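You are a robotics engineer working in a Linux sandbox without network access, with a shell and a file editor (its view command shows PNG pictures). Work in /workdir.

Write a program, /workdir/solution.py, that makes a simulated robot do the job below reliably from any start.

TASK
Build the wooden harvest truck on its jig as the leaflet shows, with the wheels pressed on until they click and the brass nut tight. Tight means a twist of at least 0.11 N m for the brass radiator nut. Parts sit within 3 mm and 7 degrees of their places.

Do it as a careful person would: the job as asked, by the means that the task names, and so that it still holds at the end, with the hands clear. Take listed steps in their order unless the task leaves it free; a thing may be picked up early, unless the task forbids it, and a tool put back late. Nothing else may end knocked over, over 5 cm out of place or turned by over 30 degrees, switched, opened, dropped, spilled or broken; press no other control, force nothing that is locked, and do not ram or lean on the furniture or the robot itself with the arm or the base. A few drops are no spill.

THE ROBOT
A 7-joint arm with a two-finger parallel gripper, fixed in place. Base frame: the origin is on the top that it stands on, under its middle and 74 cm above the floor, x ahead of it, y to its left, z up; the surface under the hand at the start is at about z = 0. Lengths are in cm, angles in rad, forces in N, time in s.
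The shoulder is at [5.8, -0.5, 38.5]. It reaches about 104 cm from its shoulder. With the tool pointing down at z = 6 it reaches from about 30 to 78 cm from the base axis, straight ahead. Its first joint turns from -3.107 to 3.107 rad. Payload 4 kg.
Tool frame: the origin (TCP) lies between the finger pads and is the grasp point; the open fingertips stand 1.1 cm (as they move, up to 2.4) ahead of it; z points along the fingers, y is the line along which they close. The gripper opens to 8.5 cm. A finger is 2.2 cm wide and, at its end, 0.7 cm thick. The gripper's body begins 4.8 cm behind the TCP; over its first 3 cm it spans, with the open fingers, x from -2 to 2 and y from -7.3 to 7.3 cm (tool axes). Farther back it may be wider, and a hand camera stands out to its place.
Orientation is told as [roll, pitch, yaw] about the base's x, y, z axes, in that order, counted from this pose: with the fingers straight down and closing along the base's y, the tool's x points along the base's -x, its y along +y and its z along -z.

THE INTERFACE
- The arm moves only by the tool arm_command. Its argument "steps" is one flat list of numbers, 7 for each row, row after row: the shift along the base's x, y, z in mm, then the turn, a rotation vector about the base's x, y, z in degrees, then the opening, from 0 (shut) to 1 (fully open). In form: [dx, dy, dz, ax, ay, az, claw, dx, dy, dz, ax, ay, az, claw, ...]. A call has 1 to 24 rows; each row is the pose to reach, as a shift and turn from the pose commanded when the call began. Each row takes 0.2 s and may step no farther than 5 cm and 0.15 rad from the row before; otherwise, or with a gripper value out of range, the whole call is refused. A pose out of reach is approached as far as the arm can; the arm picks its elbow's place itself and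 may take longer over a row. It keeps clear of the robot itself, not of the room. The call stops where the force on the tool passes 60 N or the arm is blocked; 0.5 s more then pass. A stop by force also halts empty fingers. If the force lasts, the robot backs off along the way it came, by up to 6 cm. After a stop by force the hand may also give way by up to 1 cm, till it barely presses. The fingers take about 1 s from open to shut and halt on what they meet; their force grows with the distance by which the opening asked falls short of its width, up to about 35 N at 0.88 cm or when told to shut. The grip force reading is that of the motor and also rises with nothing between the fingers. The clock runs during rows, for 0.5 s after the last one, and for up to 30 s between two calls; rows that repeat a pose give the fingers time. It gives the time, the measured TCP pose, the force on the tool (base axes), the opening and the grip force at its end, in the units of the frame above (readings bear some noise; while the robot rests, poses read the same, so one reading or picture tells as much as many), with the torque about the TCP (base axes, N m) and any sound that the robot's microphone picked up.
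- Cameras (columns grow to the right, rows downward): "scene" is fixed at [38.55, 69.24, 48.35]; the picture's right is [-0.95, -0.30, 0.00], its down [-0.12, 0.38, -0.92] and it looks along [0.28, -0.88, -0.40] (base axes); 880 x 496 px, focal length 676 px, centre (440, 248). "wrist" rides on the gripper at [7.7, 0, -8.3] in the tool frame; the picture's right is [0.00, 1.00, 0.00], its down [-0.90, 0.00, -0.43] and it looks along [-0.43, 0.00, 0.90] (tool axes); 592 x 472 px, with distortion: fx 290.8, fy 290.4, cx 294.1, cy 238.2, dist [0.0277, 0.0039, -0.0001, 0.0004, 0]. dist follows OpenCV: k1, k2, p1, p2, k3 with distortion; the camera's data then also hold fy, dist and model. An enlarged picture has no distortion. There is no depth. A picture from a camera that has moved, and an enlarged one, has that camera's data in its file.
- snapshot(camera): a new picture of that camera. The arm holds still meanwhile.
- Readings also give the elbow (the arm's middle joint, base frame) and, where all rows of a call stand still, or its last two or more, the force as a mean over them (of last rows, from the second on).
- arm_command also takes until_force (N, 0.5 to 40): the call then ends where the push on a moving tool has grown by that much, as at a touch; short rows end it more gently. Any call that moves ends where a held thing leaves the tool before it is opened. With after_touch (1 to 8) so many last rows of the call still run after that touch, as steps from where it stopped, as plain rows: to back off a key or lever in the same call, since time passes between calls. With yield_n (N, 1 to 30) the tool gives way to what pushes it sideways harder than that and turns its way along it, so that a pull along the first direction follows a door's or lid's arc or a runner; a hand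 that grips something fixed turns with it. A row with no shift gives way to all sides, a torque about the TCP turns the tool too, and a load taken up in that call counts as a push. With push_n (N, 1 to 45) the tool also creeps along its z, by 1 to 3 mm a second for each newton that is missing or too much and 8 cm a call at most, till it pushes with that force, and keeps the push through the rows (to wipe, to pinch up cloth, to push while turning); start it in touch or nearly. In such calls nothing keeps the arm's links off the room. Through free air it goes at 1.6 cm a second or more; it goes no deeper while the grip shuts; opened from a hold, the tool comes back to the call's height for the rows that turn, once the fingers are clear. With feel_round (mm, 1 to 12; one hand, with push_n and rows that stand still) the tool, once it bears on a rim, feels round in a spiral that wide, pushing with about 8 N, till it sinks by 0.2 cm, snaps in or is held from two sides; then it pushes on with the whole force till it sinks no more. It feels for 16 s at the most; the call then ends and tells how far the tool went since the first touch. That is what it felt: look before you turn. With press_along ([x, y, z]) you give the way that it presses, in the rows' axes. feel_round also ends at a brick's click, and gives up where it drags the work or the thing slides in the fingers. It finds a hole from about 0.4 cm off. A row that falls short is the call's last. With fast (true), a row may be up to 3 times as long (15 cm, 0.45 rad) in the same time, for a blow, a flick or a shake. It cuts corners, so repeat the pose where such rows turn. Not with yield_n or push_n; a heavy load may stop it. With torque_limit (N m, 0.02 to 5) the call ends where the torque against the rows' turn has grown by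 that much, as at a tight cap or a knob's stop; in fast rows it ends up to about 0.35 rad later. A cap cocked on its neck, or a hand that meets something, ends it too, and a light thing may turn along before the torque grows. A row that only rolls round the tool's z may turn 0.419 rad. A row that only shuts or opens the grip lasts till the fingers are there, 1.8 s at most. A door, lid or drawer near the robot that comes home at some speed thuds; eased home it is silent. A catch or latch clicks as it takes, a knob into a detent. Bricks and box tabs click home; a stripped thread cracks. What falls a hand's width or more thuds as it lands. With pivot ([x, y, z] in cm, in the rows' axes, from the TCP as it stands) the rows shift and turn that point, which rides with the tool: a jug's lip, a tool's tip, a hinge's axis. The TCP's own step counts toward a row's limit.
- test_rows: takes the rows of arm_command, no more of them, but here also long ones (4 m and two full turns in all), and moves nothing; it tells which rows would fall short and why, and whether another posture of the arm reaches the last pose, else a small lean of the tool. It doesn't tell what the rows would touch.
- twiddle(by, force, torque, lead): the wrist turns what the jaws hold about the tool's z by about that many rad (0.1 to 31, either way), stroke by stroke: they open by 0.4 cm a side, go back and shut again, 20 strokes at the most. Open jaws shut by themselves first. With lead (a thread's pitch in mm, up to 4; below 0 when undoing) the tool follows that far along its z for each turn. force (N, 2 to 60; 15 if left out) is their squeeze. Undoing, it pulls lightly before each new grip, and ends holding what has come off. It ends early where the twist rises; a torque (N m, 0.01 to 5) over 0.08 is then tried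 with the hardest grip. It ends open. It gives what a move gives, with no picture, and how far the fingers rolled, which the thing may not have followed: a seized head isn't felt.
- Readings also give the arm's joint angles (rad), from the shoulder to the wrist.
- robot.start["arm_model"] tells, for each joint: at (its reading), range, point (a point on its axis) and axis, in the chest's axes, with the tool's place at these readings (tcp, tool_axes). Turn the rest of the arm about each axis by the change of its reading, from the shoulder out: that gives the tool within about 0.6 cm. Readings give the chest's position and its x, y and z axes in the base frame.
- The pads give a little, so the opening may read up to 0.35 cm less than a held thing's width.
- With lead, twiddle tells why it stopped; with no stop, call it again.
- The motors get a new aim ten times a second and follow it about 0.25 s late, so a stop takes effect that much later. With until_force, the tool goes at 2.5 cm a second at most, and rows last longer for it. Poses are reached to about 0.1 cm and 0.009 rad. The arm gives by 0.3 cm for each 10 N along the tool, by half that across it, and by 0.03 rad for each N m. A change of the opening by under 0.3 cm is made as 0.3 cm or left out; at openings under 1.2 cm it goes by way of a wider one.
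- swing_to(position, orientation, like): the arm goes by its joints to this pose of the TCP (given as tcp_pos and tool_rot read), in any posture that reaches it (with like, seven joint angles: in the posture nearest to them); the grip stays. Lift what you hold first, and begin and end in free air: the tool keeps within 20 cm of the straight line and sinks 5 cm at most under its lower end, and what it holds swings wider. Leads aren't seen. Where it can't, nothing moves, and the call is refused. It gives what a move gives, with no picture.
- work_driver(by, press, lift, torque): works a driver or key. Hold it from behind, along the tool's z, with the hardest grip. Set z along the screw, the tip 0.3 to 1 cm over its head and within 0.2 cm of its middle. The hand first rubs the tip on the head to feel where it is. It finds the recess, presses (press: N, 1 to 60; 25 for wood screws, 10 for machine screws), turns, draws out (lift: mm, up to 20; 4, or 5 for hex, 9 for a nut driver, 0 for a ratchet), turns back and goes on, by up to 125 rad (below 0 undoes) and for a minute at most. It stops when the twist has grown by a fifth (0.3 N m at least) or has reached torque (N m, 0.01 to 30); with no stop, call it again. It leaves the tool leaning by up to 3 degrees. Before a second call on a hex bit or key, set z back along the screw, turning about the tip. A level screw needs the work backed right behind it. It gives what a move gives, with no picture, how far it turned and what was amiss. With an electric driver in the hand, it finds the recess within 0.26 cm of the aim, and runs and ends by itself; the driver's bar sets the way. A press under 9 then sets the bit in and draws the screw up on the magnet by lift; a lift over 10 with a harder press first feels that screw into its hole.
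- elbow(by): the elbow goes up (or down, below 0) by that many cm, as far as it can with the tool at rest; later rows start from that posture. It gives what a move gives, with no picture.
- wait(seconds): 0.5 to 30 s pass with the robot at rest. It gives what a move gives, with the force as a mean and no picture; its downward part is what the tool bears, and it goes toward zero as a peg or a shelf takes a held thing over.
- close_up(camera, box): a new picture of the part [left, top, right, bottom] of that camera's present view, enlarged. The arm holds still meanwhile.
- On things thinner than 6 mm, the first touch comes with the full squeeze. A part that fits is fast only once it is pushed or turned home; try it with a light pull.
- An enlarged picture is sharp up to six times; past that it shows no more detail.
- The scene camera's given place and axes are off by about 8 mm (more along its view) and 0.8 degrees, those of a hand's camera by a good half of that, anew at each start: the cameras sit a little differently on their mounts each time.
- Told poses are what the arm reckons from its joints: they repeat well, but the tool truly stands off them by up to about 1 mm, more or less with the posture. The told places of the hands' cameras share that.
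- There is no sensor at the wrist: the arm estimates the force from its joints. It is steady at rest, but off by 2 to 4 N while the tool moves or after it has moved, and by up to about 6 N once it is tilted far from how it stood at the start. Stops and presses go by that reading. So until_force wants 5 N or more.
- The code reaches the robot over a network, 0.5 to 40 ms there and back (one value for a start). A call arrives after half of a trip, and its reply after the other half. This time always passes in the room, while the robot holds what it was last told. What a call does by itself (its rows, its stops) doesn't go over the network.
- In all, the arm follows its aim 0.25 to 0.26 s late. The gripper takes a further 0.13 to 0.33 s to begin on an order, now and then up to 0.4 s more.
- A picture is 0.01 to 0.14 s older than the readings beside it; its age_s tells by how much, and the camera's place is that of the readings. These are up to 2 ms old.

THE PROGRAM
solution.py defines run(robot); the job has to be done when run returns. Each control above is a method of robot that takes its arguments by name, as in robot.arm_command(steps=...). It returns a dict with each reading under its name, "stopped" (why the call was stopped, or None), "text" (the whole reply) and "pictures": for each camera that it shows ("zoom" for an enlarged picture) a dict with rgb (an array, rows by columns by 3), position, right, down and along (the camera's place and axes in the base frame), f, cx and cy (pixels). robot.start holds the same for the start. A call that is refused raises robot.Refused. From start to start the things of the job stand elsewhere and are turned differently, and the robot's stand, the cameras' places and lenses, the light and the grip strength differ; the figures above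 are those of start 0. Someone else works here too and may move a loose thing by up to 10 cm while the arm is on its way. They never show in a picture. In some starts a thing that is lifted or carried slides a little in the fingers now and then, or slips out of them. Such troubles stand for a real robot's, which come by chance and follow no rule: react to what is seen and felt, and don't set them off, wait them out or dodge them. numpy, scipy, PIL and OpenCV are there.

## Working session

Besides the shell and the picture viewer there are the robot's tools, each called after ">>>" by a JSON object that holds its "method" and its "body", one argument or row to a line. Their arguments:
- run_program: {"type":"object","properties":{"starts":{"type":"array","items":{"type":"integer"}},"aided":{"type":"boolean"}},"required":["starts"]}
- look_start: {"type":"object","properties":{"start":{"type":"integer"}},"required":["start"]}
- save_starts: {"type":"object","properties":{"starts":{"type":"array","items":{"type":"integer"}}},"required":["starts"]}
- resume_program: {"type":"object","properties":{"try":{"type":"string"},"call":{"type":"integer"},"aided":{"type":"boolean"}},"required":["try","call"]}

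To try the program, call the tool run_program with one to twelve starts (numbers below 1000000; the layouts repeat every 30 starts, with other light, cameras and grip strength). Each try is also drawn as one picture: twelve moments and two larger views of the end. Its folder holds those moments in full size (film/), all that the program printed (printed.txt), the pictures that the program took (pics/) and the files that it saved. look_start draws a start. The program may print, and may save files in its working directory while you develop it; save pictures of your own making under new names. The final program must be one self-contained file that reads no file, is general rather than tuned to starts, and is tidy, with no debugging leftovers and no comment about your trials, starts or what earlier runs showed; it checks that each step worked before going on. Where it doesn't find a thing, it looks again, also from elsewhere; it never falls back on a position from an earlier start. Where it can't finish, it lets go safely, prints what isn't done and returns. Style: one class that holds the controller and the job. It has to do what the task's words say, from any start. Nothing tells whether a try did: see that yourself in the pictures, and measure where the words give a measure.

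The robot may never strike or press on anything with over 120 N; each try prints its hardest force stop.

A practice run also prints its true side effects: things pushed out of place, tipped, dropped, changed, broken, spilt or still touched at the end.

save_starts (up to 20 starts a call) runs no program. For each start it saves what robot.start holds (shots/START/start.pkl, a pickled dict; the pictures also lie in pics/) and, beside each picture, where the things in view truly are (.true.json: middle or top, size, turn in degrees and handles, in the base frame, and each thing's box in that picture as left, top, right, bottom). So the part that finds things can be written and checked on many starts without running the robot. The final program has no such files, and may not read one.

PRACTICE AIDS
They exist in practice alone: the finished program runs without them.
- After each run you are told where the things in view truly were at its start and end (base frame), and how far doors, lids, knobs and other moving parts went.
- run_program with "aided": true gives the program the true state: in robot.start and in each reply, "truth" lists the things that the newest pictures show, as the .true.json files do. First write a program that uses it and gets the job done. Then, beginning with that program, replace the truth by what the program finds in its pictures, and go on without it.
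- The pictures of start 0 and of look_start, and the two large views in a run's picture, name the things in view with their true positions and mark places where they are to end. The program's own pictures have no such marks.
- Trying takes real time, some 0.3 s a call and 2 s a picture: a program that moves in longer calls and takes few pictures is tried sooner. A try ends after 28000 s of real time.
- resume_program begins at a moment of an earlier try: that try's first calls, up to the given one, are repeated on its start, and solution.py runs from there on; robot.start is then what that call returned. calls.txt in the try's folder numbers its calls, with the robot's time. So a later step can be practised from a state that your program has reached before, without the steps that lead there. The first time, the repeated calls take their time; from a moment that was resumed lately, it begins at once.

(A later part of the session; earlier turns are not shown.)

>>> {"method": "resume_program", "body": {
  "try": "014_start2",
  "call": 219,
  "aided": true
}}

```text
start 2: the program ran to its end; ended at 369 s after 8 calls; force stops 0; side effects: ht hood is still touched; picture: runs/015_start2/film.png
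truly, at the start (base frame, cm): teal truck hood middle [95.1, -18.7, 1.7], turned -28.0 degrees; teal truck cab middle [78.8, -4.6, 3.3], turned 154.0 degrees; slatted truck side middle [24.8, -19.4, 2.7], turned -153.0 degrees; slatted truck side middle [26.5, -22.8, 2.7], turned -153.0 degrees; cream truck tailgate middle [23.1, -16.0, 2.6], turned -63.0 degrees; silver truck grille middle [21.4, -12.6, 2.9], turned -63.0 degrees; little hay bale middle [51.4, -23.7, 0.8], turned -175.0 degrees; orange wooden pumpkin middle [55.6, -1.4, 2.0], turned -61.0 degrees; white wooden pumpkin middle [17.9, -3.2, 2.0], turned 72.0 degrees; wooden truck wheel middle [69.5, -15.6, 3.3], turned -153.0 degrees; wooden truck wheel middle [71.3, -19.2, 3.3], turned -153.0 degrees; wooden truck wheel middle [73.1, -22.7, 3.3], turned -153.0 degrees; wooden truck wheel middle [74.9, -26.3, 3.3], turned -153.0 degrees; brass radiator nut middle [85.4, 3.3, 0.9], turned 47.0 degrees; wooden truck chassis middle [53.1, -12.0, 5.6], turned 180.0 degrees; wheel holder middle [72.3, -20.9, 0.7], turned -153.0 degrees
truly, at the end (base frame, cm): teal truck hood middle [71.1, 2.8, 4.5], turned 90.0 degrees; teal truck cab middle [54.0, -12.0, 7.5], turned -180.0 degrees; slatted truck side middle [24.8, -19.4, 2.7], turned -153.0 degrees; slatted truck side middle [26.5, -22.8, 2.7], turned -153.0 degrees; cream truck tailgate middle [23.1, -16.0, 2.6], turned -63.0 degrees; silver truck grille middle [64.0, -12.1, 5.3], turned 180.0 degrees; little hay bale middle [51.4, -23.7, 0.8], turned -175.0 degrees; orange wooden pumpkin middle [55.6, -1.4, 2.0], turned -61.0 degrees; white wooden pumpkin middle [17.9, -3.2, 2.0], turned 72.0 degrees; wooden truck wheel middle [60.4, -7.9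, 3.5], turned 180.0 degrees; wooden truck wheel middle [46.2, -16.2, 3.5], turned 0.0 degrees; wooden truck wheel middle [60.4, -16.2, 3.5], turned 0.0 degrees; wooden truck wheel middle [46.2, -7.9, 3.5], turned 180.0 degrees; brass radiator nut middle [85.4, 3.3, 0.9], turned 47.0 degrees; wooden truck chassis middle [53.1, -12.0, 5.6], turned 180.0 degrees; wheel holder middle [72.3, -20.9, 0.7], turned -153.0 degrees
start [-0.155  1.489 -0.148  0.461  0.621  0.592  2.435] [94.18, -18.1, 6.93] 4.8
refused [ 78.915 -11.422  17.965] [-0.209  1.184  0.     0.577 -0.131  1.257  0.712] True it found no way there; nothing moved
refused [ 78.915 -11.422  17.965] [-0.209  1.184  0.     0.577 -0.131  1.257  0.712] False it found no way there; nothing moved
ok [ 86.492 -17.351  10.984] [-0.182  1.337 -0.074  0.519  0.245  0.924  1.574] -> [-0.19   1.337 -0.105  0.522  0.281  0.925  1.564] None
ok [ 78.915 -11.422  17.965] [-0.209  1.184  0.     0.577 -0.131  1.257  0.712] -> [-0.222  1.187 -0.049  0.574 -0.082  1.258  0.698] None
refused [71.166  1.612  8.095] [-0.3    1.381  0.     0.733 -0.749  1.379 -0.986] True it found no way there; nothing moved
refused [71.166  1.612  8.095] [-0.3    1.381  0.     0.733 -0.749  1.379 -0.986] False it found no way there; nothing moved
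ok [74.266 -4.457 11.11 ] [-0.255  1.282  0.     0.655 -0.44   1.318 -0.137] -> [-0.26   1.281 -0.023  0.658 -0.415  1.312 -0.145] None
ok [71.166  1.612  8.095] [-0.3    1.381  0.     0.733 -0.749  1.379 -0.986] -> [-0.302  1.381 -0.005  0.733 -0.744  1.379 -0.99 ] None
```

```bash
cd /workdir; ls; ls dev dev/src; cat dev/build.sh; wc -l dev/src/*.py
```

```text
dev
pics
runs
shots
solution.py
start0
dev:
ba0.py
base.py
build.sh
cal.pkl
col.py
collect.py
diag.py
exp1.py
fitlib.py
full.py
geo1.py
geo2.py
geo3.py
geo4.py
geo5.py
he0.npy
kin_test.py
lay.py
mont.py
ov.py
phys1.py
plan_test.py
qual_test.py
refit_test.py
slides.py
src
survey_test.py
truthworld.py
vt.py

dev/src:
10_head.py
20_parts.py
30_arm.py
40_vision.py
45_find.py
47_survey.py
50_plan.py
60_job.py
#!/bin/bash
# usage: build.sh [extra dev file appended instead of the plain run()]
cd /workdir
cat dev/src/*.py > dev/full.py
if [ -n "$1" ]; then cat dev/full.py "$@" > solution.py; else cp dev/full.py solution.py; fi
  226 dev/src/10_head.py
  163 dev/src/20_parts.py
  166 dev/src/30_arm.py
  122 dev/src/40_vision.py
  141 dev/src/45_find.py
   61 dev/src/47_survey.py
  106 dev/src/50_plan.py
  196 dev/src/60_job.py
 1181 total
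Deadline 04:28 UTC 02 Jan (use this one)
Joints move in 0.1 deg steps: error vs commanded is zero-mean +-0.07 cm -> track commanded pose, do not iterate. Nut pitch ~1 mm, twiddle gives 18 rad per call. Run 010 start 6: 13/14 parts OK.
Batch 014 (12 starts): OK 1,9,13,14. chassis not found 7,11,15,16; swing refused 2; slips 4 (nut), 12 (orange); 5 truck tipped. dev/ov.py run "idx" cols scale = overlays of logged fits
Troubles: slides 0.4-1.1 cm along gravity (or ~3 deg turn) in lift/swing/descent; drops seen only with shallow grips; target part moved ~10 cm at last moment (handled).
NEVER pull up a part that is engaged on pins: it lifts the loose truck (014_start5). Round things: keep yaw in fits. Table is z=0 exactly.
```

```bash
cd /workdir/dev/src; cat 10_head.py 20_parts.py
```

```text
"""Builds the wooden harvest truck on its jig, in the order of the leaflet.

Lengths are in cm and poses are 4 x 4 matrices. Parts are located by fitting their outlines to
pictures of the hand camera, which is first calibrated on the holes in the chassis.
"""
from heapq import heappop, heappush
from itertools import product
from types import SimpleNamespace

import cv2
import numpy as np
from scipy.optimize import least_squares
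from scipy.spatial.transform import Rotation

inv, norm, pi = np.linalg.inv, np.linalg.norm, np.pi


# Geometry.

def frame(at=(0, 0, 0), turn=(0, 0, 0)):
    """The pose with this origin and this rotation vector."""
    pose = np.eye(4)
    pose[:3, :3] = Rotation.from_rotvec(turn).as_matrix()
    pose[:3, 3] = at
    return pose


def about(axis, angle):
    """The turn about one of the axes, or a stack of them for an array of angles."""
    pose = np.tile(np.eye(4), np.shape(angle) + (1, 1))
    a, b = (axis + 1) % 3, (axis + 2) % 3
    pose[..., a, a] = pose[..., b, b] = np.cos(angle)
    pose[..., b, a], pose[..., a, b] = np.sin(angle), -np.sin(angle)
    return pose


def shifted(pose, shift):
    """The pose moved by a shift along the outer axes."""
    pose = np.array(pose)
    pose[..., :3, 3] += shift
    return pose


def flat(x=0.0, y=0.0, z=0.0, yaw=0.0):
    """An upright pose."""
    return shifted(about(2, yaw), (x, y, z))


def apply(pose, points):
    """The points, given in the frame of a pose (or of each pose of a stack), in the outer frame."""
    origin = pose[..., None, :3, 3] if pose.ndim > 2 else pose[:3, 3]
    return np.asarray(points, float) @ np.swapaxes(pose[..., :3, :3], -1, -2) + origin


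def turn_between(a, b):
    """The rotation vector, in the outer axes, that turns pose a into pose b."""
    return Rotation.from_matrix(b[:3, :3] @ a[:3, :3].T).as_rotvec()


def heading(pose):
    return np.arctan2(pose[1, 0], pose[0, 0])


def wrapped(angle):
    return (angle + pi) % (2 * pi) - pi


def rounded(corners, radius):
    """Points whose hull is that of the corners, grown by the radius."""
    around, up = np.meshgrid(np.arange(16) * pi / 8, np.linspace(-pi / 2, pi / 2, 9))
    ball = np.stack([np.cos(around) * np.cos(up), np.sin(around) * np.cos(up), np.sin(up)], -1)
    points = np.asarray(corners, float)[:, None] + radius * ball.reshape(-1, 3)
    return np.unique(points.reshape(-1, 3).round(6), axis=0)


def block(low, high, radius=0.0):
    """Points of a box, with rounded edges if a radius is given."""
    corners = np.array(list(product(*zip(np.add(low, radius), np.subtract(high, radius)))))
    return rounded(corners, radius) if radius else corners


def turned(profile, at=(0, 0, 0), axis=2, count=40):
    """Points of a turned piece, from (radius, height) pairs along one of the axes."""
    angle = np.arange(count) * 2 * pi / count
    rings = [np.c_[r * np.cos(angle), r * np.sin(angle), np.full(count, h)] for r, h in profile]
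    return np.roll(np.concatenate(rings), axis - 2, axis=1) + at


def box(low, high):
    """A solid box, as its pose and half sizes."""
    return flat(*np.add(low, high) / 2), np.subtract(high, low) / 2


def drum(radius, half_length, at, axis=2):
    """A solid cylinder along y or z, as its pose, radius and half length."""
    return flat(*at) @ about(0, (2 - axis) * pi / 2), np.array([radius, half_length])


def placed(pose, solids):
    return [(pose @ place, half) for place, half in solids]


def clearance(centres, radii, solids):
    """The least gap between the solids and each set of balls in a stack, up to 3 cm."""
    gap = np.full(len(centres), 3.0)
    low, high = (centres - radii[:, None]).min(1), (centres + radii[:, None]).max(1)
    for pose, half in solids:
        reach = np.abs(pose[:3, :3]) @ half[[0, -2, -1]] + 3
        near = ((low < pose[:3, 3] + reach) & (high > pose[:3, 3] - reach)).all(1)
        local = np.abs((centres[near] - pose[:3, 3]) @ pose[:3, :3])
        if len(half) == 2:
            local = np.stack([np.hypot(local[..., 0], local[..., 1]), local[..., 2]], -1)
        out = local - half
        distance = norm(np.maximum(out, 0), axis=-1) + np.minimum(out.max(-1), 0)
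        gap[near] = np.minimum(gap[near], (distance - radii).min(-1))
    return gap


def hidden(eye, points, solids):
    """Which of the points lie behind one of the solids, seen from the eye."""
    covered = np.zeros(len(points), bool)
    for pose, half in solids:
        origin = (eye - pose[:3, 3]) @ pose[:3, :3]
        ways = (points - eye) @ pose[:3, :3] + 1e-9
        a, b = (half[[0, -2, -1]] - origin) / ways, (-half[[0, -2, -1]] - origin) / ways
        enter, leave = np.minimum(a, b).max(1).clip(0), np.maximum(a, b).min(1).clip(None, 1)
        inside = enter < leave
        if len(half) == 2:
            nearest = np.clip(-ways[:, :2] @ origin[:2] / (ways[:, :2] ** 2).sum(1), enter, leave)
            inside &= norm(origin[:2] + nearest[:, None] * ways[:, :2], axis=1) < half[0]
        covered |= inside
    return covered


def grown(solids, by):
    return [(pose, half + by) for pose, half in solids]


# The robot.

UP = np.array([0.0, 0.0, 1.0])
TOOL_DOWN = np.diag([-1.0, 1.0, -1.0, 1.0])
FULL_OPENING, SPARE = 8.5, 1.6
SHOULDER = np.array([6.0, 0.0, 38.5])
UPPER_ARM, FOREARM, HAND = 42.08, 31.43, 30.95
SHOULDER_OFFSET, ELBOW_OFFSET = -1.17, 1.28
JOINT_LOW = np.array([-3.05, -2.2, -3.05, 0.2, -3.05, -2.04, -3.05])
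JOINT_HIGH = np.array([3.05, 2.2, 3.05, 2.53, 3.05, 2.04, 3.05])
CAMERA_TILT = 0.445
CAMERA = flat(7.7, 0, -8.3) @ about(1, -CAMERA_TILT) @ about(2, pi / 2)
SWIVELS = np.array([0, 0.3, -0.3, 0.6, -0.6, 1.0, -1.0])
STAND = [box((-10.5, -13.5, 6.5), (12.7, 21.5, 10.5)), drum(10, 3.5, (0, 0, 3.5)),
         drum(4, 40, (-5, 17.5, 50)), drum(6.5, 17, (6, 0, 27))]


def fingertip(width):
    """How far the fingertips stand ahead of the TCP at this opening."""
    return np.sqrt(5.75 ** 2 - (width / 2 - 0.55) ** 2) - 3.3


def hand_balls(width):
    """Balls (x, y, z, radius) that fill the hand at this opening, in the tool frame."""
    tip, inner = fingertip(width), width / 2
    pad = [(x, inner + y, tip - z, 0.1) for x, y, z in product((-1, 0, 1), (0.1, 0.65), (0.1, 0.9, 1.8, 2.7, 3.65))]
    back = [(x, inner + 0.95, tip - z, 0.5) for x, z in product((-0.4, 0.4), (1.1, 2.0, 3.0))]
    swing = np.array([inner - 0.55, tip + 3.3])
    links = [(x, 1.32 + share * swing[0], -7.7 + share * swing[1], 0.65)
             for x, share in product((-1.35, 0, 1.35), (0.4, 0.7, 1.0))]
    outer = [(0, inner + 1.7, tip - 4.2, 1.1), (0, inner + 2, tip - 6.2, 1.3), (0, 5.3, -7.5, 2)]
    finger = np.array(pad + back + links + outer)
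    palm = [(x, y, -6, 1.2) for x, y in product((-1, 1), (-1.2, 1.2))]
    body = [(0, 0, -10.5, 4.3), (0, 0, -15, 5.1), (0, 0, -20, 5.1), (0, 0, -25, 5.3), (0, 0, -HAND, 6.5),
            (-4.8, -1, -8.9, 2), (-4.8, 1, -8.9, 2), (-4.8, 0, -11.5, 2.4), (8.3, 0, -9.8, 2.9),
            (6.3, -3, -15.5, 3), (6.3, 0, -15.5, 3), (6.3, 3, -15.5, 3)]
    return np.concatenate([finger, finger * [1, -1, 1, 1], palm, body])


def hand_solids(width):
    """What of the hand may block its camera's view at this opening, in the tool frame."""
    tip, inner = fingertip(width), width / 2
    link = flat(0, 1.32, -7.7) @ about(0, -np.arctan2(inner - 0.55, tip + 3.3))
    finger = [box((-1.2, inner - 0.04, tip - 3.9), (1.2, inner + 0.9, tip + 0.1)),
              box((-1.4, inner + 0.5, tip - 5), (1.4, inner + 1.7, tip - 0.2))]
    finger += placed(link, [box((-2.05, -0.55, 0), (2.05, 4, 6.4))])
    return finger + placed(about(2, pi), finger) + [box((-2.2, -3, -9), (2.2, 3, -4.5))]


def arm_frames(joints):
    """The poses of the elbow and of the tool for a stack of joint angles."""
    q = np.moveaxis(joints, -1, 0)
    upper = flat(*SHOULDER) @ about(2, q[0]) @ about(1, q[1]) @ flat(y=SHOULDER_OFFSET) @ about(2, -q[2])
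    elbow = upper @ flat(0, ELBOW_OFFSET, UPPER_ARM) @ about(1, q[3])
    wrist = elbow @ flat(z=FOREARM) @ about(2, -q[4]) @ about(1, q[5]) @ about(2, -q[6])
    return elbow, wrist @ flat(z=HAND, yaw=pi)


def arm_joints(poses, swivel):
    """Joint angles for a stack of tool poses with the third joint given; NaN where out of reach."""
    x, y, z = np.moveaxis(poses[..., :3, 3] - HAND * poses[..., :3, 2] - SHOULDER, -1, 0)
    cos, sin = np.cos(swivel), np.sin(swivel)
    a, b = 2 * UPPER_ARM * FOREARM, -2 * SHOULDER_OFFSET * FOREARM * sin
    c = (x * x + y * y + z * z - UPPER_ARM ** 2 - FOREARM ** 2 - SHOULDER_OFFSET ** 2 - ELBOW_OFFSET ** 2
         - 2 * SHOULDER_OFFSET * ELBOW_OFFSET * cos)
    with np.errstate(invalid='ignore'):
        bend = np.arctan2(b, a) + np.arccos(c / np.hypot(a, b))
        ahead = cos * FOREARM * np.sin(bend) + sin * ELBOW_OFFSET
        aside = cos * ELBOW_OFFSET - sin * FOREARM * np.sin(bend) + SHOULDER_OFFSET
        out = np.sqrt(x * x + y * y - aside * aside)
    turn = np.arctan2(y, x) - np.arctan2(aside, out)
    lean = np.arctan2(out, z) - np.arctan2(ahead, UPPER_ARM + FOREARM * np.cos(bend))
    forearm = about(2, turn) @ about(1, lean) @ about(2, -swivel) @ about(1, bend)
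    wrist = np.swapaxes(forearm, -1, -2) @ poses @ about(2, pi)
    side = np.where(wrist[..., 0, 2] < -0.7 * np.abs(wrist[..., 1, 2]), -1, 1)
    return np.stack([turn, lean, np.broadcast_to(swivel, turn.shape), bend,
                     -np.arctan2(side * wrist[..., 1, 2], side * wrist[..., 0, 2]),
                     side * np.arccos(np.clip(wrist[..., 2, 2], -1, 1)),
                     -np.arctan2(side * wrist[..., 2, 1], -side * wrist[..., 2, 0])], -1)


def strain(joints):
    """How awkward each posture of a stack is; infinite where the arm cannot take it."""
    room = np.minimum(joints - JOINT_LOW, JOINT_HIGH - joints)
    cost = np.abs(joints[..., 2]) + 4 * (np.maximum(0.35 - room, 0) ** 2).sum(-1) / 0.35
    cost += 3 * np.maximum(0.3 - np.abs(joints[..., 5]), 0)
    return np.where((room > 0.04).all(-1), cost, np.inf)


# The work. An outline is a set of points with, for a flat mark, the way that it faces. A colour is
# the range of log(red / green), log(blue / green) and log(brightness), less those of the table.

TINTS = np.float32([[1, 0, 1 / 3], [-1, -1, 1 / 3], [0, 1, 1 / 3]])
TILTS = np.radians(np.arange(-64, 65, 8))
ONCE, TWICE, ROUND = about(2, [0]), about(2, [0, pi]), about(2, np.arange(24) * pi / 12)
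BOTH, ACROSS = (0, pi), (pi / 2, -pi / 2)


def body(points):
    return np.asarray(points, float), None


def mark(corners, facing):
    corners = np.asarray(corners, float)
    return np.concatenate(np.linspace(corners, np.roll(corners, 1, 0), 12)), np.asarray(facing, float)


def top(half_x, half_y, z, x=0.0):
    return mark([(x + a * half_x, b * half_y, z) for a, b in ((1, 1), (1, -1), (-1, -1), (-1, 1))], UP)


def ring(radius, at, axis=2, side=1):
    return turned([(radius, 0)], at, axis), side * np.eye(3)[axis]


def pegs(spacing):
    return [body(turned([(0.3, -0.05), (0.3, -0.86), (0.16, -1.1)], (x, 0, 0), count=16)) for x in (spacing, -spacing)]


def grips(width, low, lead, spots=(0,), yaws=(0,), cost=0.0):
    """Tool poses, in the frame of a part, whose fingertips reach down to the height low.

    The fingers close along y, turned by each of the yaws; they bear on the spots across that line,
    about lead behind their tips, and are tilted about it in every way.
    """
    poses, costs = [], []
    for yaw, spot, tilt in product(yaws, spots, TILTS):
        tip = flat(spot - lead * np.sin(tilt), 0, low + 1.1 * abs(np.sin(tilt)))
        poses.append(about(2, yaw) @ tip @ about(1, tilt) @ TOOL_DOWN @ flat(z=-fingertip(width)))
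        costs.append(cost + 0.3 * abs(spot) + abs(tilt))
    return SimpleNamespace(width=width, poses=np.array(poses), costs=np.array(costs))


def kind(name, colour, outlines, solids, symmetries=ONCE, entry=(0, 0, 0), holds=()):
    """A kind of thing; entry leads from its place on the truck to where it is just clear of it."""
    points = outlines[0][0]
    low, high = points.min(0), points.max(0)
    whole = np.concatenate([points for points, _ in outlines])
    skin = whole[np.unique((whole @ rounded([(0, 0, 0)], 1).T).argmax(0))]
    return SimpleNamespace(name=name, colour=np.array(colour), outlines=outlines, solids=solids, symmetries=symmetries,
                           patches=outlines[:1], skin=skin, entry=np.array(entry, float), grips=holds,
                           middle=(low + high) / 2, size=high - low)


def assembly(base, members):
    """A kind of thing together with the parts, given as (kind, place), that stand on it."""
    outlines = [(apply(place, points), facing if facing is None else place[:3, :3] @ facing)
                for member, place in members for points, facing in member.outlines]
    solids = [solid for member, place in members for solid in placed(place, member.solids)]
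    return SimpleNamespace(**{**vars(base), 'outlines': base.outlines + outlines, 'solids': base.solids + solids})


TEAL = [(-0.9, -0.3), (-0.1, 0.4), (-2.2, 0.4)]
DARK = [(-0.2, 0.08), (-0.1, 0.3), (-2.6, -0.7)]
PALE = [(-0.12, 0.0), (0.055, 0.25), (-0.3, 0.6)]

WHEEL = kind(
    'wheel', DARK,
    [body(turned([(2.25, -0.8), (2.5, -0.55), (2.5, 0.55), (2.25, 0.8)], axis=1))]
    + [ring(radius, (0, 0.8 * side, 0), 1, side) for radius, side in product((1.9, 1.42, 0.5), (1, -1))],
    [drum(2.5, 0.55, (0, 0, 0), axis=1), drum(2.25, 0.8, (0, 0, 0), axis=1)],
    np.concatenate([turn @ about(1, np.arange(36) * pi / 18) for turn in TWICE]), (0, 1.5, 0),
    [grips(5.0, -0.9, 0.9, (0.4, -0.4), ACROSS[:1])])
CAB = kind(
    'cab', TEAL,
    [body(rounded([(x, y, z) for y in (-2.58, 2.58) for x, z in
                   ((-2.48, 0.3), (2.48, 0.3), (2.48, 6.28), (-1.5, 6.28), (-2.48, 3.7))], 0.32)),
     mark([(2.81, -1.6, 4.4), (2.81, 1.6, 4.4), (2.81, 1.6, 5.75), (2.81, -1.6, 5.75)], (1, 0, 0)),
     mark([(-2.72, -2.3, 4.1), (-2.72, 2.3, 4.1), (-1.93, 2.3, 6.1), (-1.93, -2.3, 6.1)], (-0.93, 0, 0.37))]
    + [mark([(x, 2.91 * side, z) for x, z in ((-2.08, 3.9), (-1.27, 5.9), (1.91, 5.9), (1.91, 3.9))], (0, side, 0))
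       for side in (1, -1)],
    [box((-2.8, -2.9, 0), (2.8, 2.9, 4.2)), box((-1.9, -2.9, 3), (2.8, 2.9, 6.6))], ONCE, (0, 0, 1.3),
    [grips(5.8, 3.5, 1.2, (0, 1.2, -1.2), BOTH), grips(5.6, 1.2, 1.0, (1.6, -1.6), ACROSS, cost=1)])
GRILLE = kind(
    'grille', [(-0.15, 0.0), (0.08, 0.3), (-1.0, 0.3)],
    [body(block((-2.8, -0.4, 0), (2.8, 0.4, 3.2), 0.22))] + pegs(1.4),
    [box((-2.8, -0.4, 0), (2.8, 0.4, 3.2))], ONCE, (0, 0, 1.1),
    [grips(0.8, 1.4, 0.8, (0, 1.5, -1.5), BOTH), grips(5.6, 1.2, 0.9, (0,), ACROSS, cost=1)])
HOOD = kind(
    'hood', TEAL, [body(block((-3.2, -2.4, 0), (3.2, 2.4, 3.4), 0.72)), ring(0.34, (-1.2, 0, 3.4))],
    [(flat(z=1.7), np.array([2.9, 2.1, 1.4]) + bulge) for bulge in 0.3 * np.eye(3)], ONCE, (0, 0, 4.2),
    [grips(4.8, 1.7, 0.5, (0, 1.3, -1.3), BOTH), grips(4.8, 0.8, 0.9, (0, 1.3, -1.3), BOTH, cost=-0.1),
     grips(6.4, 0.8, 0.9, (0,), ACROSS, cost=0.5)])
NUT = kind(
    'nut', [(0.0, 0.35), (-1.7, -0.5), (-1.6, 0.2)],
    [body(turned([(1.036, 0), (1.036, 1.09), (0.8, 1.57)])), ring(0.8, (0, 0, 1.57))],
    [drum(1.04, 0.55, (0, 0, 0.55)), drum(0.8, 0.8, (0, 0, 0.8))], ROUND, (0, 0, 0.8), [grips(2.08, 0.3, 0.3)])
BALE = kind(
    'bale', [(0.0, 0.14), (-0.65, -0.25), (-0.55, 0.3)],
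    [body(block((-4, -1.9, 0), (4, 1.9, 1.6), 0.32)), ring(0.35, (2, 0, 1.6)), ring(0.35, (-2, 0, 1.6))],
    [box((-4, -1.9, 0), (4, 1.9, 1.6))], TWICE, (0, 0, 2.9),
    [grips(3.8, 0.4, 0.4, (0, 2.3, -2.3)), grips(8.0, 0.4, 0.4, (0,), ACROSS[:1], cost=2)])
SIDE = kind(
    'side', [(0.16, 0.42), (-0.55, -0.15), (-1.6, -0.2)],
    [body(block((-4.2, -0.19, 0), (4.2, 0.19, 2.8), 0.08)), top(4.18, 0.17, 2.77)]
    + [body(block((x - 0.35, -0.35, 0), (x + 0.35, 0.35, 2.8), 0.08)) for x in (-2.9, 0, 2.9)] + pegs(2.9),
    [box((-4.2, -0.19, 0), (4.2, 0.19, 2.8))] + [box((x - 0.35, -0.35, 0), (x + 0.35, 0.35, 2.8)) for x in (-2.9, 0, 2.9)],
    TWICE, (0, 0, 1.1), [grips(0.7, 1.95, 0.4, (0, 2.9, -2.9))])
TAILGATE = kind(
    'tailgate', [(-0.08, 0.0), (0.02, 0.15), (-0.1, 0.6)],
    [body(block((-2.8, -0.35, 0), (2.8, 0.35, 2.6), 0.16)), top(2.78, 0.33, 2.52)] + pegs(1.2),
    [box((-2.8, -0.35, 0), (2.8, 0.35, 2.6))], TWICE, (0, 0, 1.1),
    [grips(0.7, 1.75, 0.4, (0, 1.5, -1.5)), grips(5.6, 1.0, 0.8, (0,), ACROSS[:1], cost=1)])
ORANGE, WHITE = (
    kind(name, colour,
         [body(turned([(1.75 * (1 - abs(z) ** 3.33) ** 0.3, 1.525 * (1 + z)) for z in np.sin(np.linspace(-1.5, 1.5, 19))])),
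          ring(0.49, (0, 0, 3.02)), ring(0.22, (0, 0, 3.9))],
         [drum(1.75, 0.9, (0, 0, 1.52)), drum(1.2, 1.52, (0, 0, 1.52)), drum(0.25, 0.45, (0, 0, 3.45))], ROUND, (0, 0, 1.3),
         [grips(3.55, 1.33, 0.3), grips(3.55, 0.6, 0.9, cost=-0.1)])
    for name, colour in (('orange pumpkin', [(0.42, 1.1), (-1.1, -0.2), (-1.6, 0.1)]), ('white pumpkin', PALE)))

# The frame of the chassis lies in the middle of its deck, with x toward the tailgate.
DECK_HEIGHT = 4.2
PINS = [(-8.3, 4.2), (-5.5, 1.3), (-2.1, 1.3), (0.3, 1.3), (4.4, 2.9), (8.4, 2.9)]
AXLES = [(x, side) for side in (1, -1) for x in (-7.3, 6.9)]
CHASSIS = kind(
    'chassis', [(0.05, 0.2), (-0.12, 0.06), (-1.0, -0.3)],
    [top(11.7, 3, 0)]
    + [ring(0.31, (x, side * y, 0)) for x, y in ((-10.9, 1.4), (3.5, 2.45), (9.3, 2.45), (11.15, 1.2)) for side in (1, -1)]
    + [body(turned([(0.3, 0), (0.3, height - 0.24), (0.17, height)], (x, 0, 0), count=16)) for x, height in PINS],
    [box((-11.7, -3, -4.2), (11.7, 3, 0)), box((-2.2, -3.9, -4.2), (2.2, 3.9, -0.3)),
     box((-12.7, -1.6, -4.2), (12.7, 1.6, -0.3)), box((-15, -1.6, -4.2), (15, 1.6, -3.4))]
    + [drum(0.3, height / 2, (x, 0, height / 2)) for x, height in PINS]
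    + [drum(0.3, 0.9, (x, 3.9 * side, -0.7), axis=1) for x, side in AXLES])
TABLE, WALL = box((-200, -200, -10), (200, 200, -DECK_HEIGHT)), box((-200, 44, -10), (200, 60, 200))
LEAFLET = kind(
    'leaflet', PALE, [mark([(-21, -9.65, 0.2), (21, -9.65, 0.2), (21, 3.7, 26.5), (-21, 3.7, 26.5)], (0, -0.89, 0.45))],
    [box((-21, -9.65, 0), (21, 9.65, 0.3)), (flat(0, -2.9, 13.3) @ about(0, -0.47), np.array([21, 0.2, 14.9]))])

# The racks, and where the parts stand in them.
WHEEL_SLOTS = [(WHEEL, flat(0, y, 3.3)) for y in (-6, -2, 2, 6)]
PANEL_SLOTS = [(part, flat(0, y, 1.8)) for part, y in ((GRILLE, 5.7), (TAILGATE, 1.9), (SIDE, -1.9), (SIDE, -5.7))]
WHEEL_RACK = kind('wheel rack', DARK, [top(3.2, 8.2, 1.3)], [box((-3.2, -8.2, 0), (3.2, 8.2, 1.3))], TWICE)
WHEEL_RACK.patches = [body(apply(slot, WHEEL.outlines[0][0])) for _, slot in WHEEL_SLOTS]
PANEL_RACK = kind('panel rack', [(0.06, 0.42), (-0.55, -0.07), (-1.6, 0.2)], [top(5.6, 7.5, 1.8)],
                  [box((-5.6, -7.5, 0), (5.6, 7.5, 1.8))])

# The leaflet's steps: each part, and its place in the frame of the chassis.
STEPS = [(WHEEL, flat(x, 4.1 * side, -0.7, 0 if side > 0 else pi)) for x, side in AXLES] + [
    (CAB, flat(-0.9)), (GRILLE, flat(-10.9, yaw=pi / 2)), (HOOD, flat(-7.1)), (NUT, flat(-8.3, 0, 3.4)),
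    (BALE, flat(6.4)), (SIDE, flat(6.4, 2.45)), (SIDE, flat(6.4, -2.45)), (TAILGATE, flat(11.15, yaw=pi / 2)),
    (ORANGE, flat(4.4, 0, 1.6)), (WHITE, flat(8.4, 0, 1.6))]

# How far a fit may be expected to move a pose: along x, y and z, then about them.
ON_TABLE = np.array([1, 1, 0.03, 0.003, 0.003, 0.5])
GRIPPED = np.array([0.04, 0.1, 0.04, 0.006, 0.03, 0.01])
SLID = np.array([0.5, 0.1, 0.5, 0.01, 0.2, 0.02])
LEVEL = np.array([1, 1, 0.5, 0.01, 0.01, 0.1])
NEARLY = np.array([0.1, 0.1, 0.1, 0.003, 0.003, 0.01])
FREE = np.array([1, 1, 1, 0.1, 0.1, 0.1])
```

```bash
cd /workdir/dev/src; cat 30_arm.py 40_vision.py
```

```text
class Setback(Exception):
    """A step did not work out as planned."""


class Impasse(Exception):
    """The job cannot be finished."""


class Part(SimpleNamespace):
    """A thing on the table: its kind, its pose and, once it is fitted, its place on the truck."""

    __eq__ = object.__eq__
    place, lost = None, False


class TruckBuilder:
    """Controls the robot and does the job."""

    def __init__(self, robot):
        self.robot = robot
        self.now = robot.start
        self.aimed = self.tool()
        self.claw = 1.0
        self.mount_error = np.eye(4)
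        self.chassis = None
        self.table = 0.0
        self.screens = list(STAND)
        self.parts = []
        self.held = self.width = self.gripped = self.in_hand = None

    # Moving the arm.

    def call(self, control, **arguments):
        try:
            self.now = getattr(self.robot, control)(**arguments)
        except self.robot.Refused as refusal:
            raise Setback(str(refusal))
        return self.now['stopped']

    def tool(self):
        pose = flat(*self.now['tcp_pos'])
        pose[:3, :3] = Rotation.from_euler('xyz', self.now['tool_rot']).as_matrix()
        return pose @ TOOL_DOWN

    def opening(self):
        return min(self.now['opening'], FULL_OPENING)

    def feel(self, pose, step=2.0, **options):
        """Moves the tool straight toward a pose, by rows of about this step; tells what stopped it."""
        start = self.aimed
        by, turn = pose[:3, 3] - start[:3, 3], turn_between(start, pose)
        count = int(np.clip(np.ceil(max(norm(by) / step, norm(turn) / 0.1)), 1, 24))
        rows = [[*10 * by * share, *np.degrees(turn) * share, self.claw] for share in np.arange(1, count + 1) / count]
        stopped = self.call('arm_command', steps=np.ravel(rows).tolist(), **options)
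        self.aimed = pose
        if stopped and "row's line" in stopped:
            self.aimed = shifted(pose, by * (self.tool() - pose)[:3, 3].dot(by) / by.dot(by))
        elif stopped or norm((self.tool() - pose)[:3, 3]) > 0.6:
            self.aimed = self.tool()
            stopped = stopped or 'the arm falls short'
        return stopped

    def move(self, pose, step=2.0, **options):
        """Moves the tool straight to a pose, through free air."""
        stopped = self.feel(pose, step, **options)
        if stopped:
            raise Setback(stopped)

    def open(self, width):
        self.claw = float(np.clip(width / FULL_OPENING, 0, 1))
        self.feel(self.aimed)

    def obstacles(self, but=(), table=True):
        """The solids of everything whose place is known."""
        fixed = [] if self.chassis is None else placed(self.chassis, [WALL] + [TABLE] * table + CHASSIS.solids)
        return fixed + self.screens + [solid for part in self.parts if part not in (self.held, *but) and not part.lost
                                       for solid in placed(part.pose, part.kind.solids)]

    def load(self):
        """Balls that fill the hand and what it holds, in the tool frame."""
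        balls = hand_balls(self.opening())
        if self.held:
            balls = np.r_[balls, np.c_[apply(self.in_hand, self.held.kind.skin), np.zeros(len(self.held.kind.skin))]]
        return balls

    def room(self, joints):
        """The gap between the room and the arm with its load, for each posture of a stack."""
        elbow, tool = arm_frames(joints)
        balls = self.load()
        centres = np.concatenate([apply(tool, balls[:, :3]), apply(elbow, np.outer([0, 10, 20], UP))], 1)
        return clearance(centres, np.r_[balls[:, 3], 6, 5.5, 5.5], self.obstacles())

    def posture(self, pose):
        """The easiest joint angles for a pose."""
        options = arm_joints(pose[None], SWIVELS)
        cost = strain(options) + 0.05 * np.abs(options - self.now['joint angles']).sum(1)
        cost[np.isfinite(cost)] += 5 * np.maximum(1 - self.room(options[np.isfinite(cost)]), 0)
        if np.isinf(cost.min()):
            raise Setback('a pose is out of reach')
        return options[cost.argmin()]

    def way_is_clear(self, start, end):
        """Whether the joints can go straight from one posture to another."""
        ends = arm_frames(np.array([start, end]))[1][:, :3, 3]
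        count = int(norm(ends[1] - ends[0]) / 1.5 + np.abs(end - start).max() / 0.1) + 3
        joints = np.linspace(start, end, count)
        path = arm_frames(joints)[1][:, :3, 3]
        if norm(path - np.linspace(*ends, count), axis=1).max() > 14 or path[:, 2].min() < ends[:, 2].min() - 3:
            return False
        gap = self.room(joints)
        leeway = [gap[k] - 0.15 + 0.2 * norm(path - path[k], axis=1) for k in (0, -1)]
        return (gap >= np.minimum(2.0, np.minimum(*leeway))).all()

    def route(self, start, end):
        """The shortest clear chain of postures from start to end, by way of raised ones."""
        stops = []
        for joints in (start, end):
            pose = arm_frames(joints)[1]
            raised = [shifted(pose, way * far) for way in (UP, -pose[:3, 2]) for far in (4, 9, 18, 30)]
            stops += list(arm_joints(np.array(raised), joints[2]))
        for share, height in product((0.25, 0.5, 0.75), (10, 18, 36)):
            between = arm_frames(start + share * (end - start))[1]
            between[2, 3] = height
            stops.append(arm_joints(between, 0.0))
            if self.chassis is not None:
                between[:2, 3] = (between[:2, 3] + self.chassis[:2, 3]) / 2
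                stops.append(arm_joints(between, 0.0))
        stops = np.array(stops)[np.isfinite(strain(np.array(stops)))]
        stops = np.r_[[start, end], stops[self.room(stops) >= 2.0]]
        places = arm_frames(stops)[1][:, :3, 3]
        queue, reached = [(0.0, [0])], set()
        while queue:
            length, chain = heappop(queue)
            last = chain[-1]
            if last in reached or (last and not self.way_is_clear(stops[chain[-2]], stops[last])):
                continue
            if last == 1:
                return stops[chain[1:]]
            reached.add(last)
            legs = 10 + norm(places - places[last], axis=1) + 6 * np.abs(stops - stops[last]).max(1)
            for stop in set(range(len(stops))) - reached:
                heappush(queue, (length + legs[stop], chain + [stop]))
        raise Setback('there is no clear way')

    def travel(self, pose):
        """Takes the tool to a pose in free air, round everything that is known."""
        route = self.route(np.array(self.now['joint angles']), self.posture(pose))
        for stop, joints in zip([*arm_frames(route[:-1])[1], pose], route):
            angles = Rotation.from_matrix((stop @ TOOL_DOWN)[:3, :3]).as_euler('xyz')
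            stopped = self.call('swing_to', position=stop[:3, 3].tolist(), orientation=angles.tolist(), like=joints.tolist())
            self.aimed = self.tool() if stopped else stop
            if stopped:
                raise Setback(stopped)
        self.call('wait', seconds=0.5)

    def above(self, pose):
        """The lowest pose over this one at which the hand and its load are in free air."""
        poses = np.array([shifted(pose, UP * height) for height in np.arange(1.5, 12, 0.75)])
        poses = poses[np.isfinite(strain(arm_joints(poses[:, None], SWIVELS)).min(1))]
        if not len(poses):
            raise Setback('a pose is out of reach')
        balls = self.load()
        gap = clearance(apply(poses, balls[:, :3]), balls[:, 3], self.obstacles())
        return poses[np.minimum(gap, 2.3).argmax()]

    # Seeing.

    def view_of(self, picture):
        axes = Rotation.from_matrix(np.transpose([picture[way] for way in ('right', 'down', 'along')]))
        told = frame(self.now['tcp_pos'], axes.as_rotvec()) @ flat(*-inv(CAMERA)[:3, 3])
        image = cv2.GaussianBlur(picture['rgb'].astype(np.float32) + 8, (0, 0), 0.8)
        return SimpleNamespace(told=told, pose=told @ self.mount_error, focal=picture['f'], image=image, tints=np.log(image) @ TINTS,
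                               centre=np.array([picture['cx'], picture['cy']]) - 0.5,
                               hand=placed(self.tool(), hand_solids(self.opening())))

    def look(self, at=None, span=0.0):
        """A picture of the hand camera: its whole view, or enlarged to this span round a point."""
        lens = self.robot.start['pictures']['wrist']
        size = np.array(lens['rgb'].shape[1::-1])
        middle = half = size / 2
        if at is not None:
            x, y, z = apply(inv(self.tool() @ CAMERA), at)
            half = half * np.clip(lens['f'] * span / max(z, 1) / size[1], 1 / 6, 1)
            middle = np.clip(np.add([lens['cx'], lens['cy']], lens['f'] * np.array([x, y]) / max(z, 1)), half, size - half)
        edges = np.r_[middle - half, middle + half].astype(int).tolist()
        return self.view_of(self.robot.close_up(camera='wrist', box=edges)['pictures']['zoom'])

    @staticmethod
    def project(view, points):
        """The pixels of points, and the number of pixels to a cm there."""
        local = (points - view.pose[:3, 3]) @ view.pose[:3, :3]
        scale = view.focal / np.maximum(local[..., 2:], 0.1)
        return view.centre + scale * local[..., :2], scale

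    @staticmethod
    def sample(image, pixels):
        """The values of an image at rows of pixels; zero outside it."""
        pixels = pixels.astype(np.float32)
        return cv2.remap(image, pixels[..., 0], pixels[..., 1], cv2.INTER_LINEAR)

    def in_sight(self, view, points, solids):
        pixels = self.project(view, points)[0]
        seen = ((pixels > 3) & (pixels < np.array(view.tints.shape[1::-1]) - 4)).all(1)
        seen[seen] = ~hidden(view.pose[:3, 3], points[seen], view.hand + solids)
        return seen

    def trace(self, view, outlines, pose, spacing):
        """Points along the outlines of a thing as it is seen, and their outward normals in the picture."""
        found, normals = [np.zeros((0, 3))], [np.zeros((0, 2))]
        for points, facing in outlines:
            points = apply(pose, points)
            points = points[(points - view.pose[:3, 3]) @ view.pose[:3, 2] > 2]
            sight = view.pose[:3, 3] - points.sum(0) / max(len(points), 1)
            if len(points) < 4 or (facing is not None and pose[:3, :3] @ facing @ sight < 0.15 * norm(sight)):
                continue
            pixels = self.project(view, points)[0]
            first = cv2.convexHull(pixels.astype(np.float32), returnPoints=False)[:, 0]
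            second = np.roll(first, -1)
            sides = pixels[second] - pixels[first]
            lengths = norm(sides, axis=1) + 1e-9
            count = max(int(lengths.sum() / spacing), 14)
            along = (np.arange(count) + 0.5) / count * lengths.sum()
            k = np.searchsorted(np.cumsum(lengths), along)
            back = (np.cumsum(lengths)[k] - along) / lengths[k]
            found.append(points[second[k]] + (points[first[k]] - points[second[k]]) * back[:, None])
            normals.append(sides[k, ::-1] * [1, -1] / lengths[k, None])
        return np.concatenate(found), np.concatenate(normals)

    def match(self, view, thing, pose, reach, solids):
        """Finds the edges within reach of a thing's outlines.

        Gives the points of the thing that have one, the planes through the camera in which they are
        seen (as normals in the camera's frame), their votes, and the number of points in sight. An
        edge that runs in a rare direction has a larger vote.
        """
        points, normals = self.trace(view, thing.outlines, pose, 5)
        seen = self.in_sight(view, points, solids + placed(pose, grown(thing.solids, -0.14)))
        points, normals = points[seen], normals[seen]
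        if len(points) < 3:
            return SimpleNamespace(points=points[:0], planes=points[:0], votes=np.zeros(0), count=0)
        pixels, scale = self.project(view, points)
        span = max(reach * np.median(scale), 1.5)
        steps = np.arange(-np.ceil(span) - 1, np.ceil(span) + 1.1, 0.5)
        across = pixels[:, None] + steps[:, None] * normals[:, None]
        strips = np.array([self.sample(view.image, across + aside * normals[:, None, ::-1] * [1, -1]) for aside in (-2, 0, 2)])
        left, centre, right = strips / np.maximum(strips.mean((0, 2), keepdims=True), 8) @ TINTS * [0.5, 0.5, 0.33]
        profile = left + centre + right
        slope = norm(profile[:, 2:] - profile[:, :-2], axis=2)
        noise = 0.012 + 1.3 * np.convolve(norm(left - right, axis=2).mean(1), np.full(3, 1 / 3), 'same')
        before, peak, after = slope[:, :-2], slope[:, 1:-1], slope[:, 2:]
        worth = np.sqrt(peak) * np.exp(-0.5 * (steps[2:-2] / span) ** 2) * ((peak >= before) & (peak > after) & (peak > noise[:, None]))
        row, k = np.arange(len(points)), worth.argmax(1)
        bend = np.minimum(before - 2 * peak + after, -1e-6)[row, k]
        offset = steps[2:-2][k] + 0.25 * (before - after)[row, k] / bend
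        planes = np.c_[normals, -((normals * (pixels - view.centre)).sum(1) + offset) / view.focal]
        good = worth[row, k] > 0
        votes = (2 + ((normals @ normals.T) ** 8).sum(1)) ** -0.7
        return SimpleNamespace(points=apply(inv(pose), points[good]), votes=votes[good] / votes.mean(), count=len(points),
                               planes=(planes / norm(planes, axis=1, keepdims=True))[good])

    def fit(self, views, thing, pose, leeway, reach=0.4, axes=np.eye(4), solids=()):
        """Fits a thing's pose to the edges in pictures; gives it and the share of the outline that agrees.

        The leeway, along and about the given axes, tells how firmly the first guess is held.
        """
        pivot = shifted(axes, apply(pose, thing.middle) - axes[:3, 3])
        local, step, quality = inv(pivot) @ pose, np.zeros(6), 0.0
        grain = max(0.012, 0.25 / min(self.project(view, pivot[:3, 3])[1][0] for view in views))
        for reach in np.geomspace(reach, min(reach, 0.06), 4):
            matches = [self.match(view, thing, pose, reach, list(solids)) for view in views]
            points = np.concatenate([found.points for found in matches])
            if len(points) < 10:
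                return pose, 0.0
            normals = np.concatenate([found.planes @ view.pose[:3, :3].T for view, found in zip(views, matches)])
            eyes = np.repeat([view.pose[:3, 3] for view in views], [len(found.points) for found in matches], 0)
            for _ in range(5):
                miss = ((apply(pose, points) - eyes) * normals).sum(1)
                ways = normals @ pivot[:3, :3]
                slopes = np.c_[ways, np.cross(apply(local, points), ways)]
                weights = 60 / max(len(miss), 60) / (grain ** 2 + (reach / 4) ** 2 + miss ** 2 * 2)
                step -= np.linalg.solve((slopes.T * weights) @ slopes + np.diag(leeway ** -2.0),
                                        (slopes.T * weights) @ miss + step / leeway ** 2)
                pose = pivot @ frame(step[:3], step[3:]) @ local
            votes = np.concatenate([found.votes for found in matches])
            quality = votes[np.abs(miss) < 0.04 + 2 * grain].sum() / max(sum(found.count for found in matches), 24)
        return pose, quality
```

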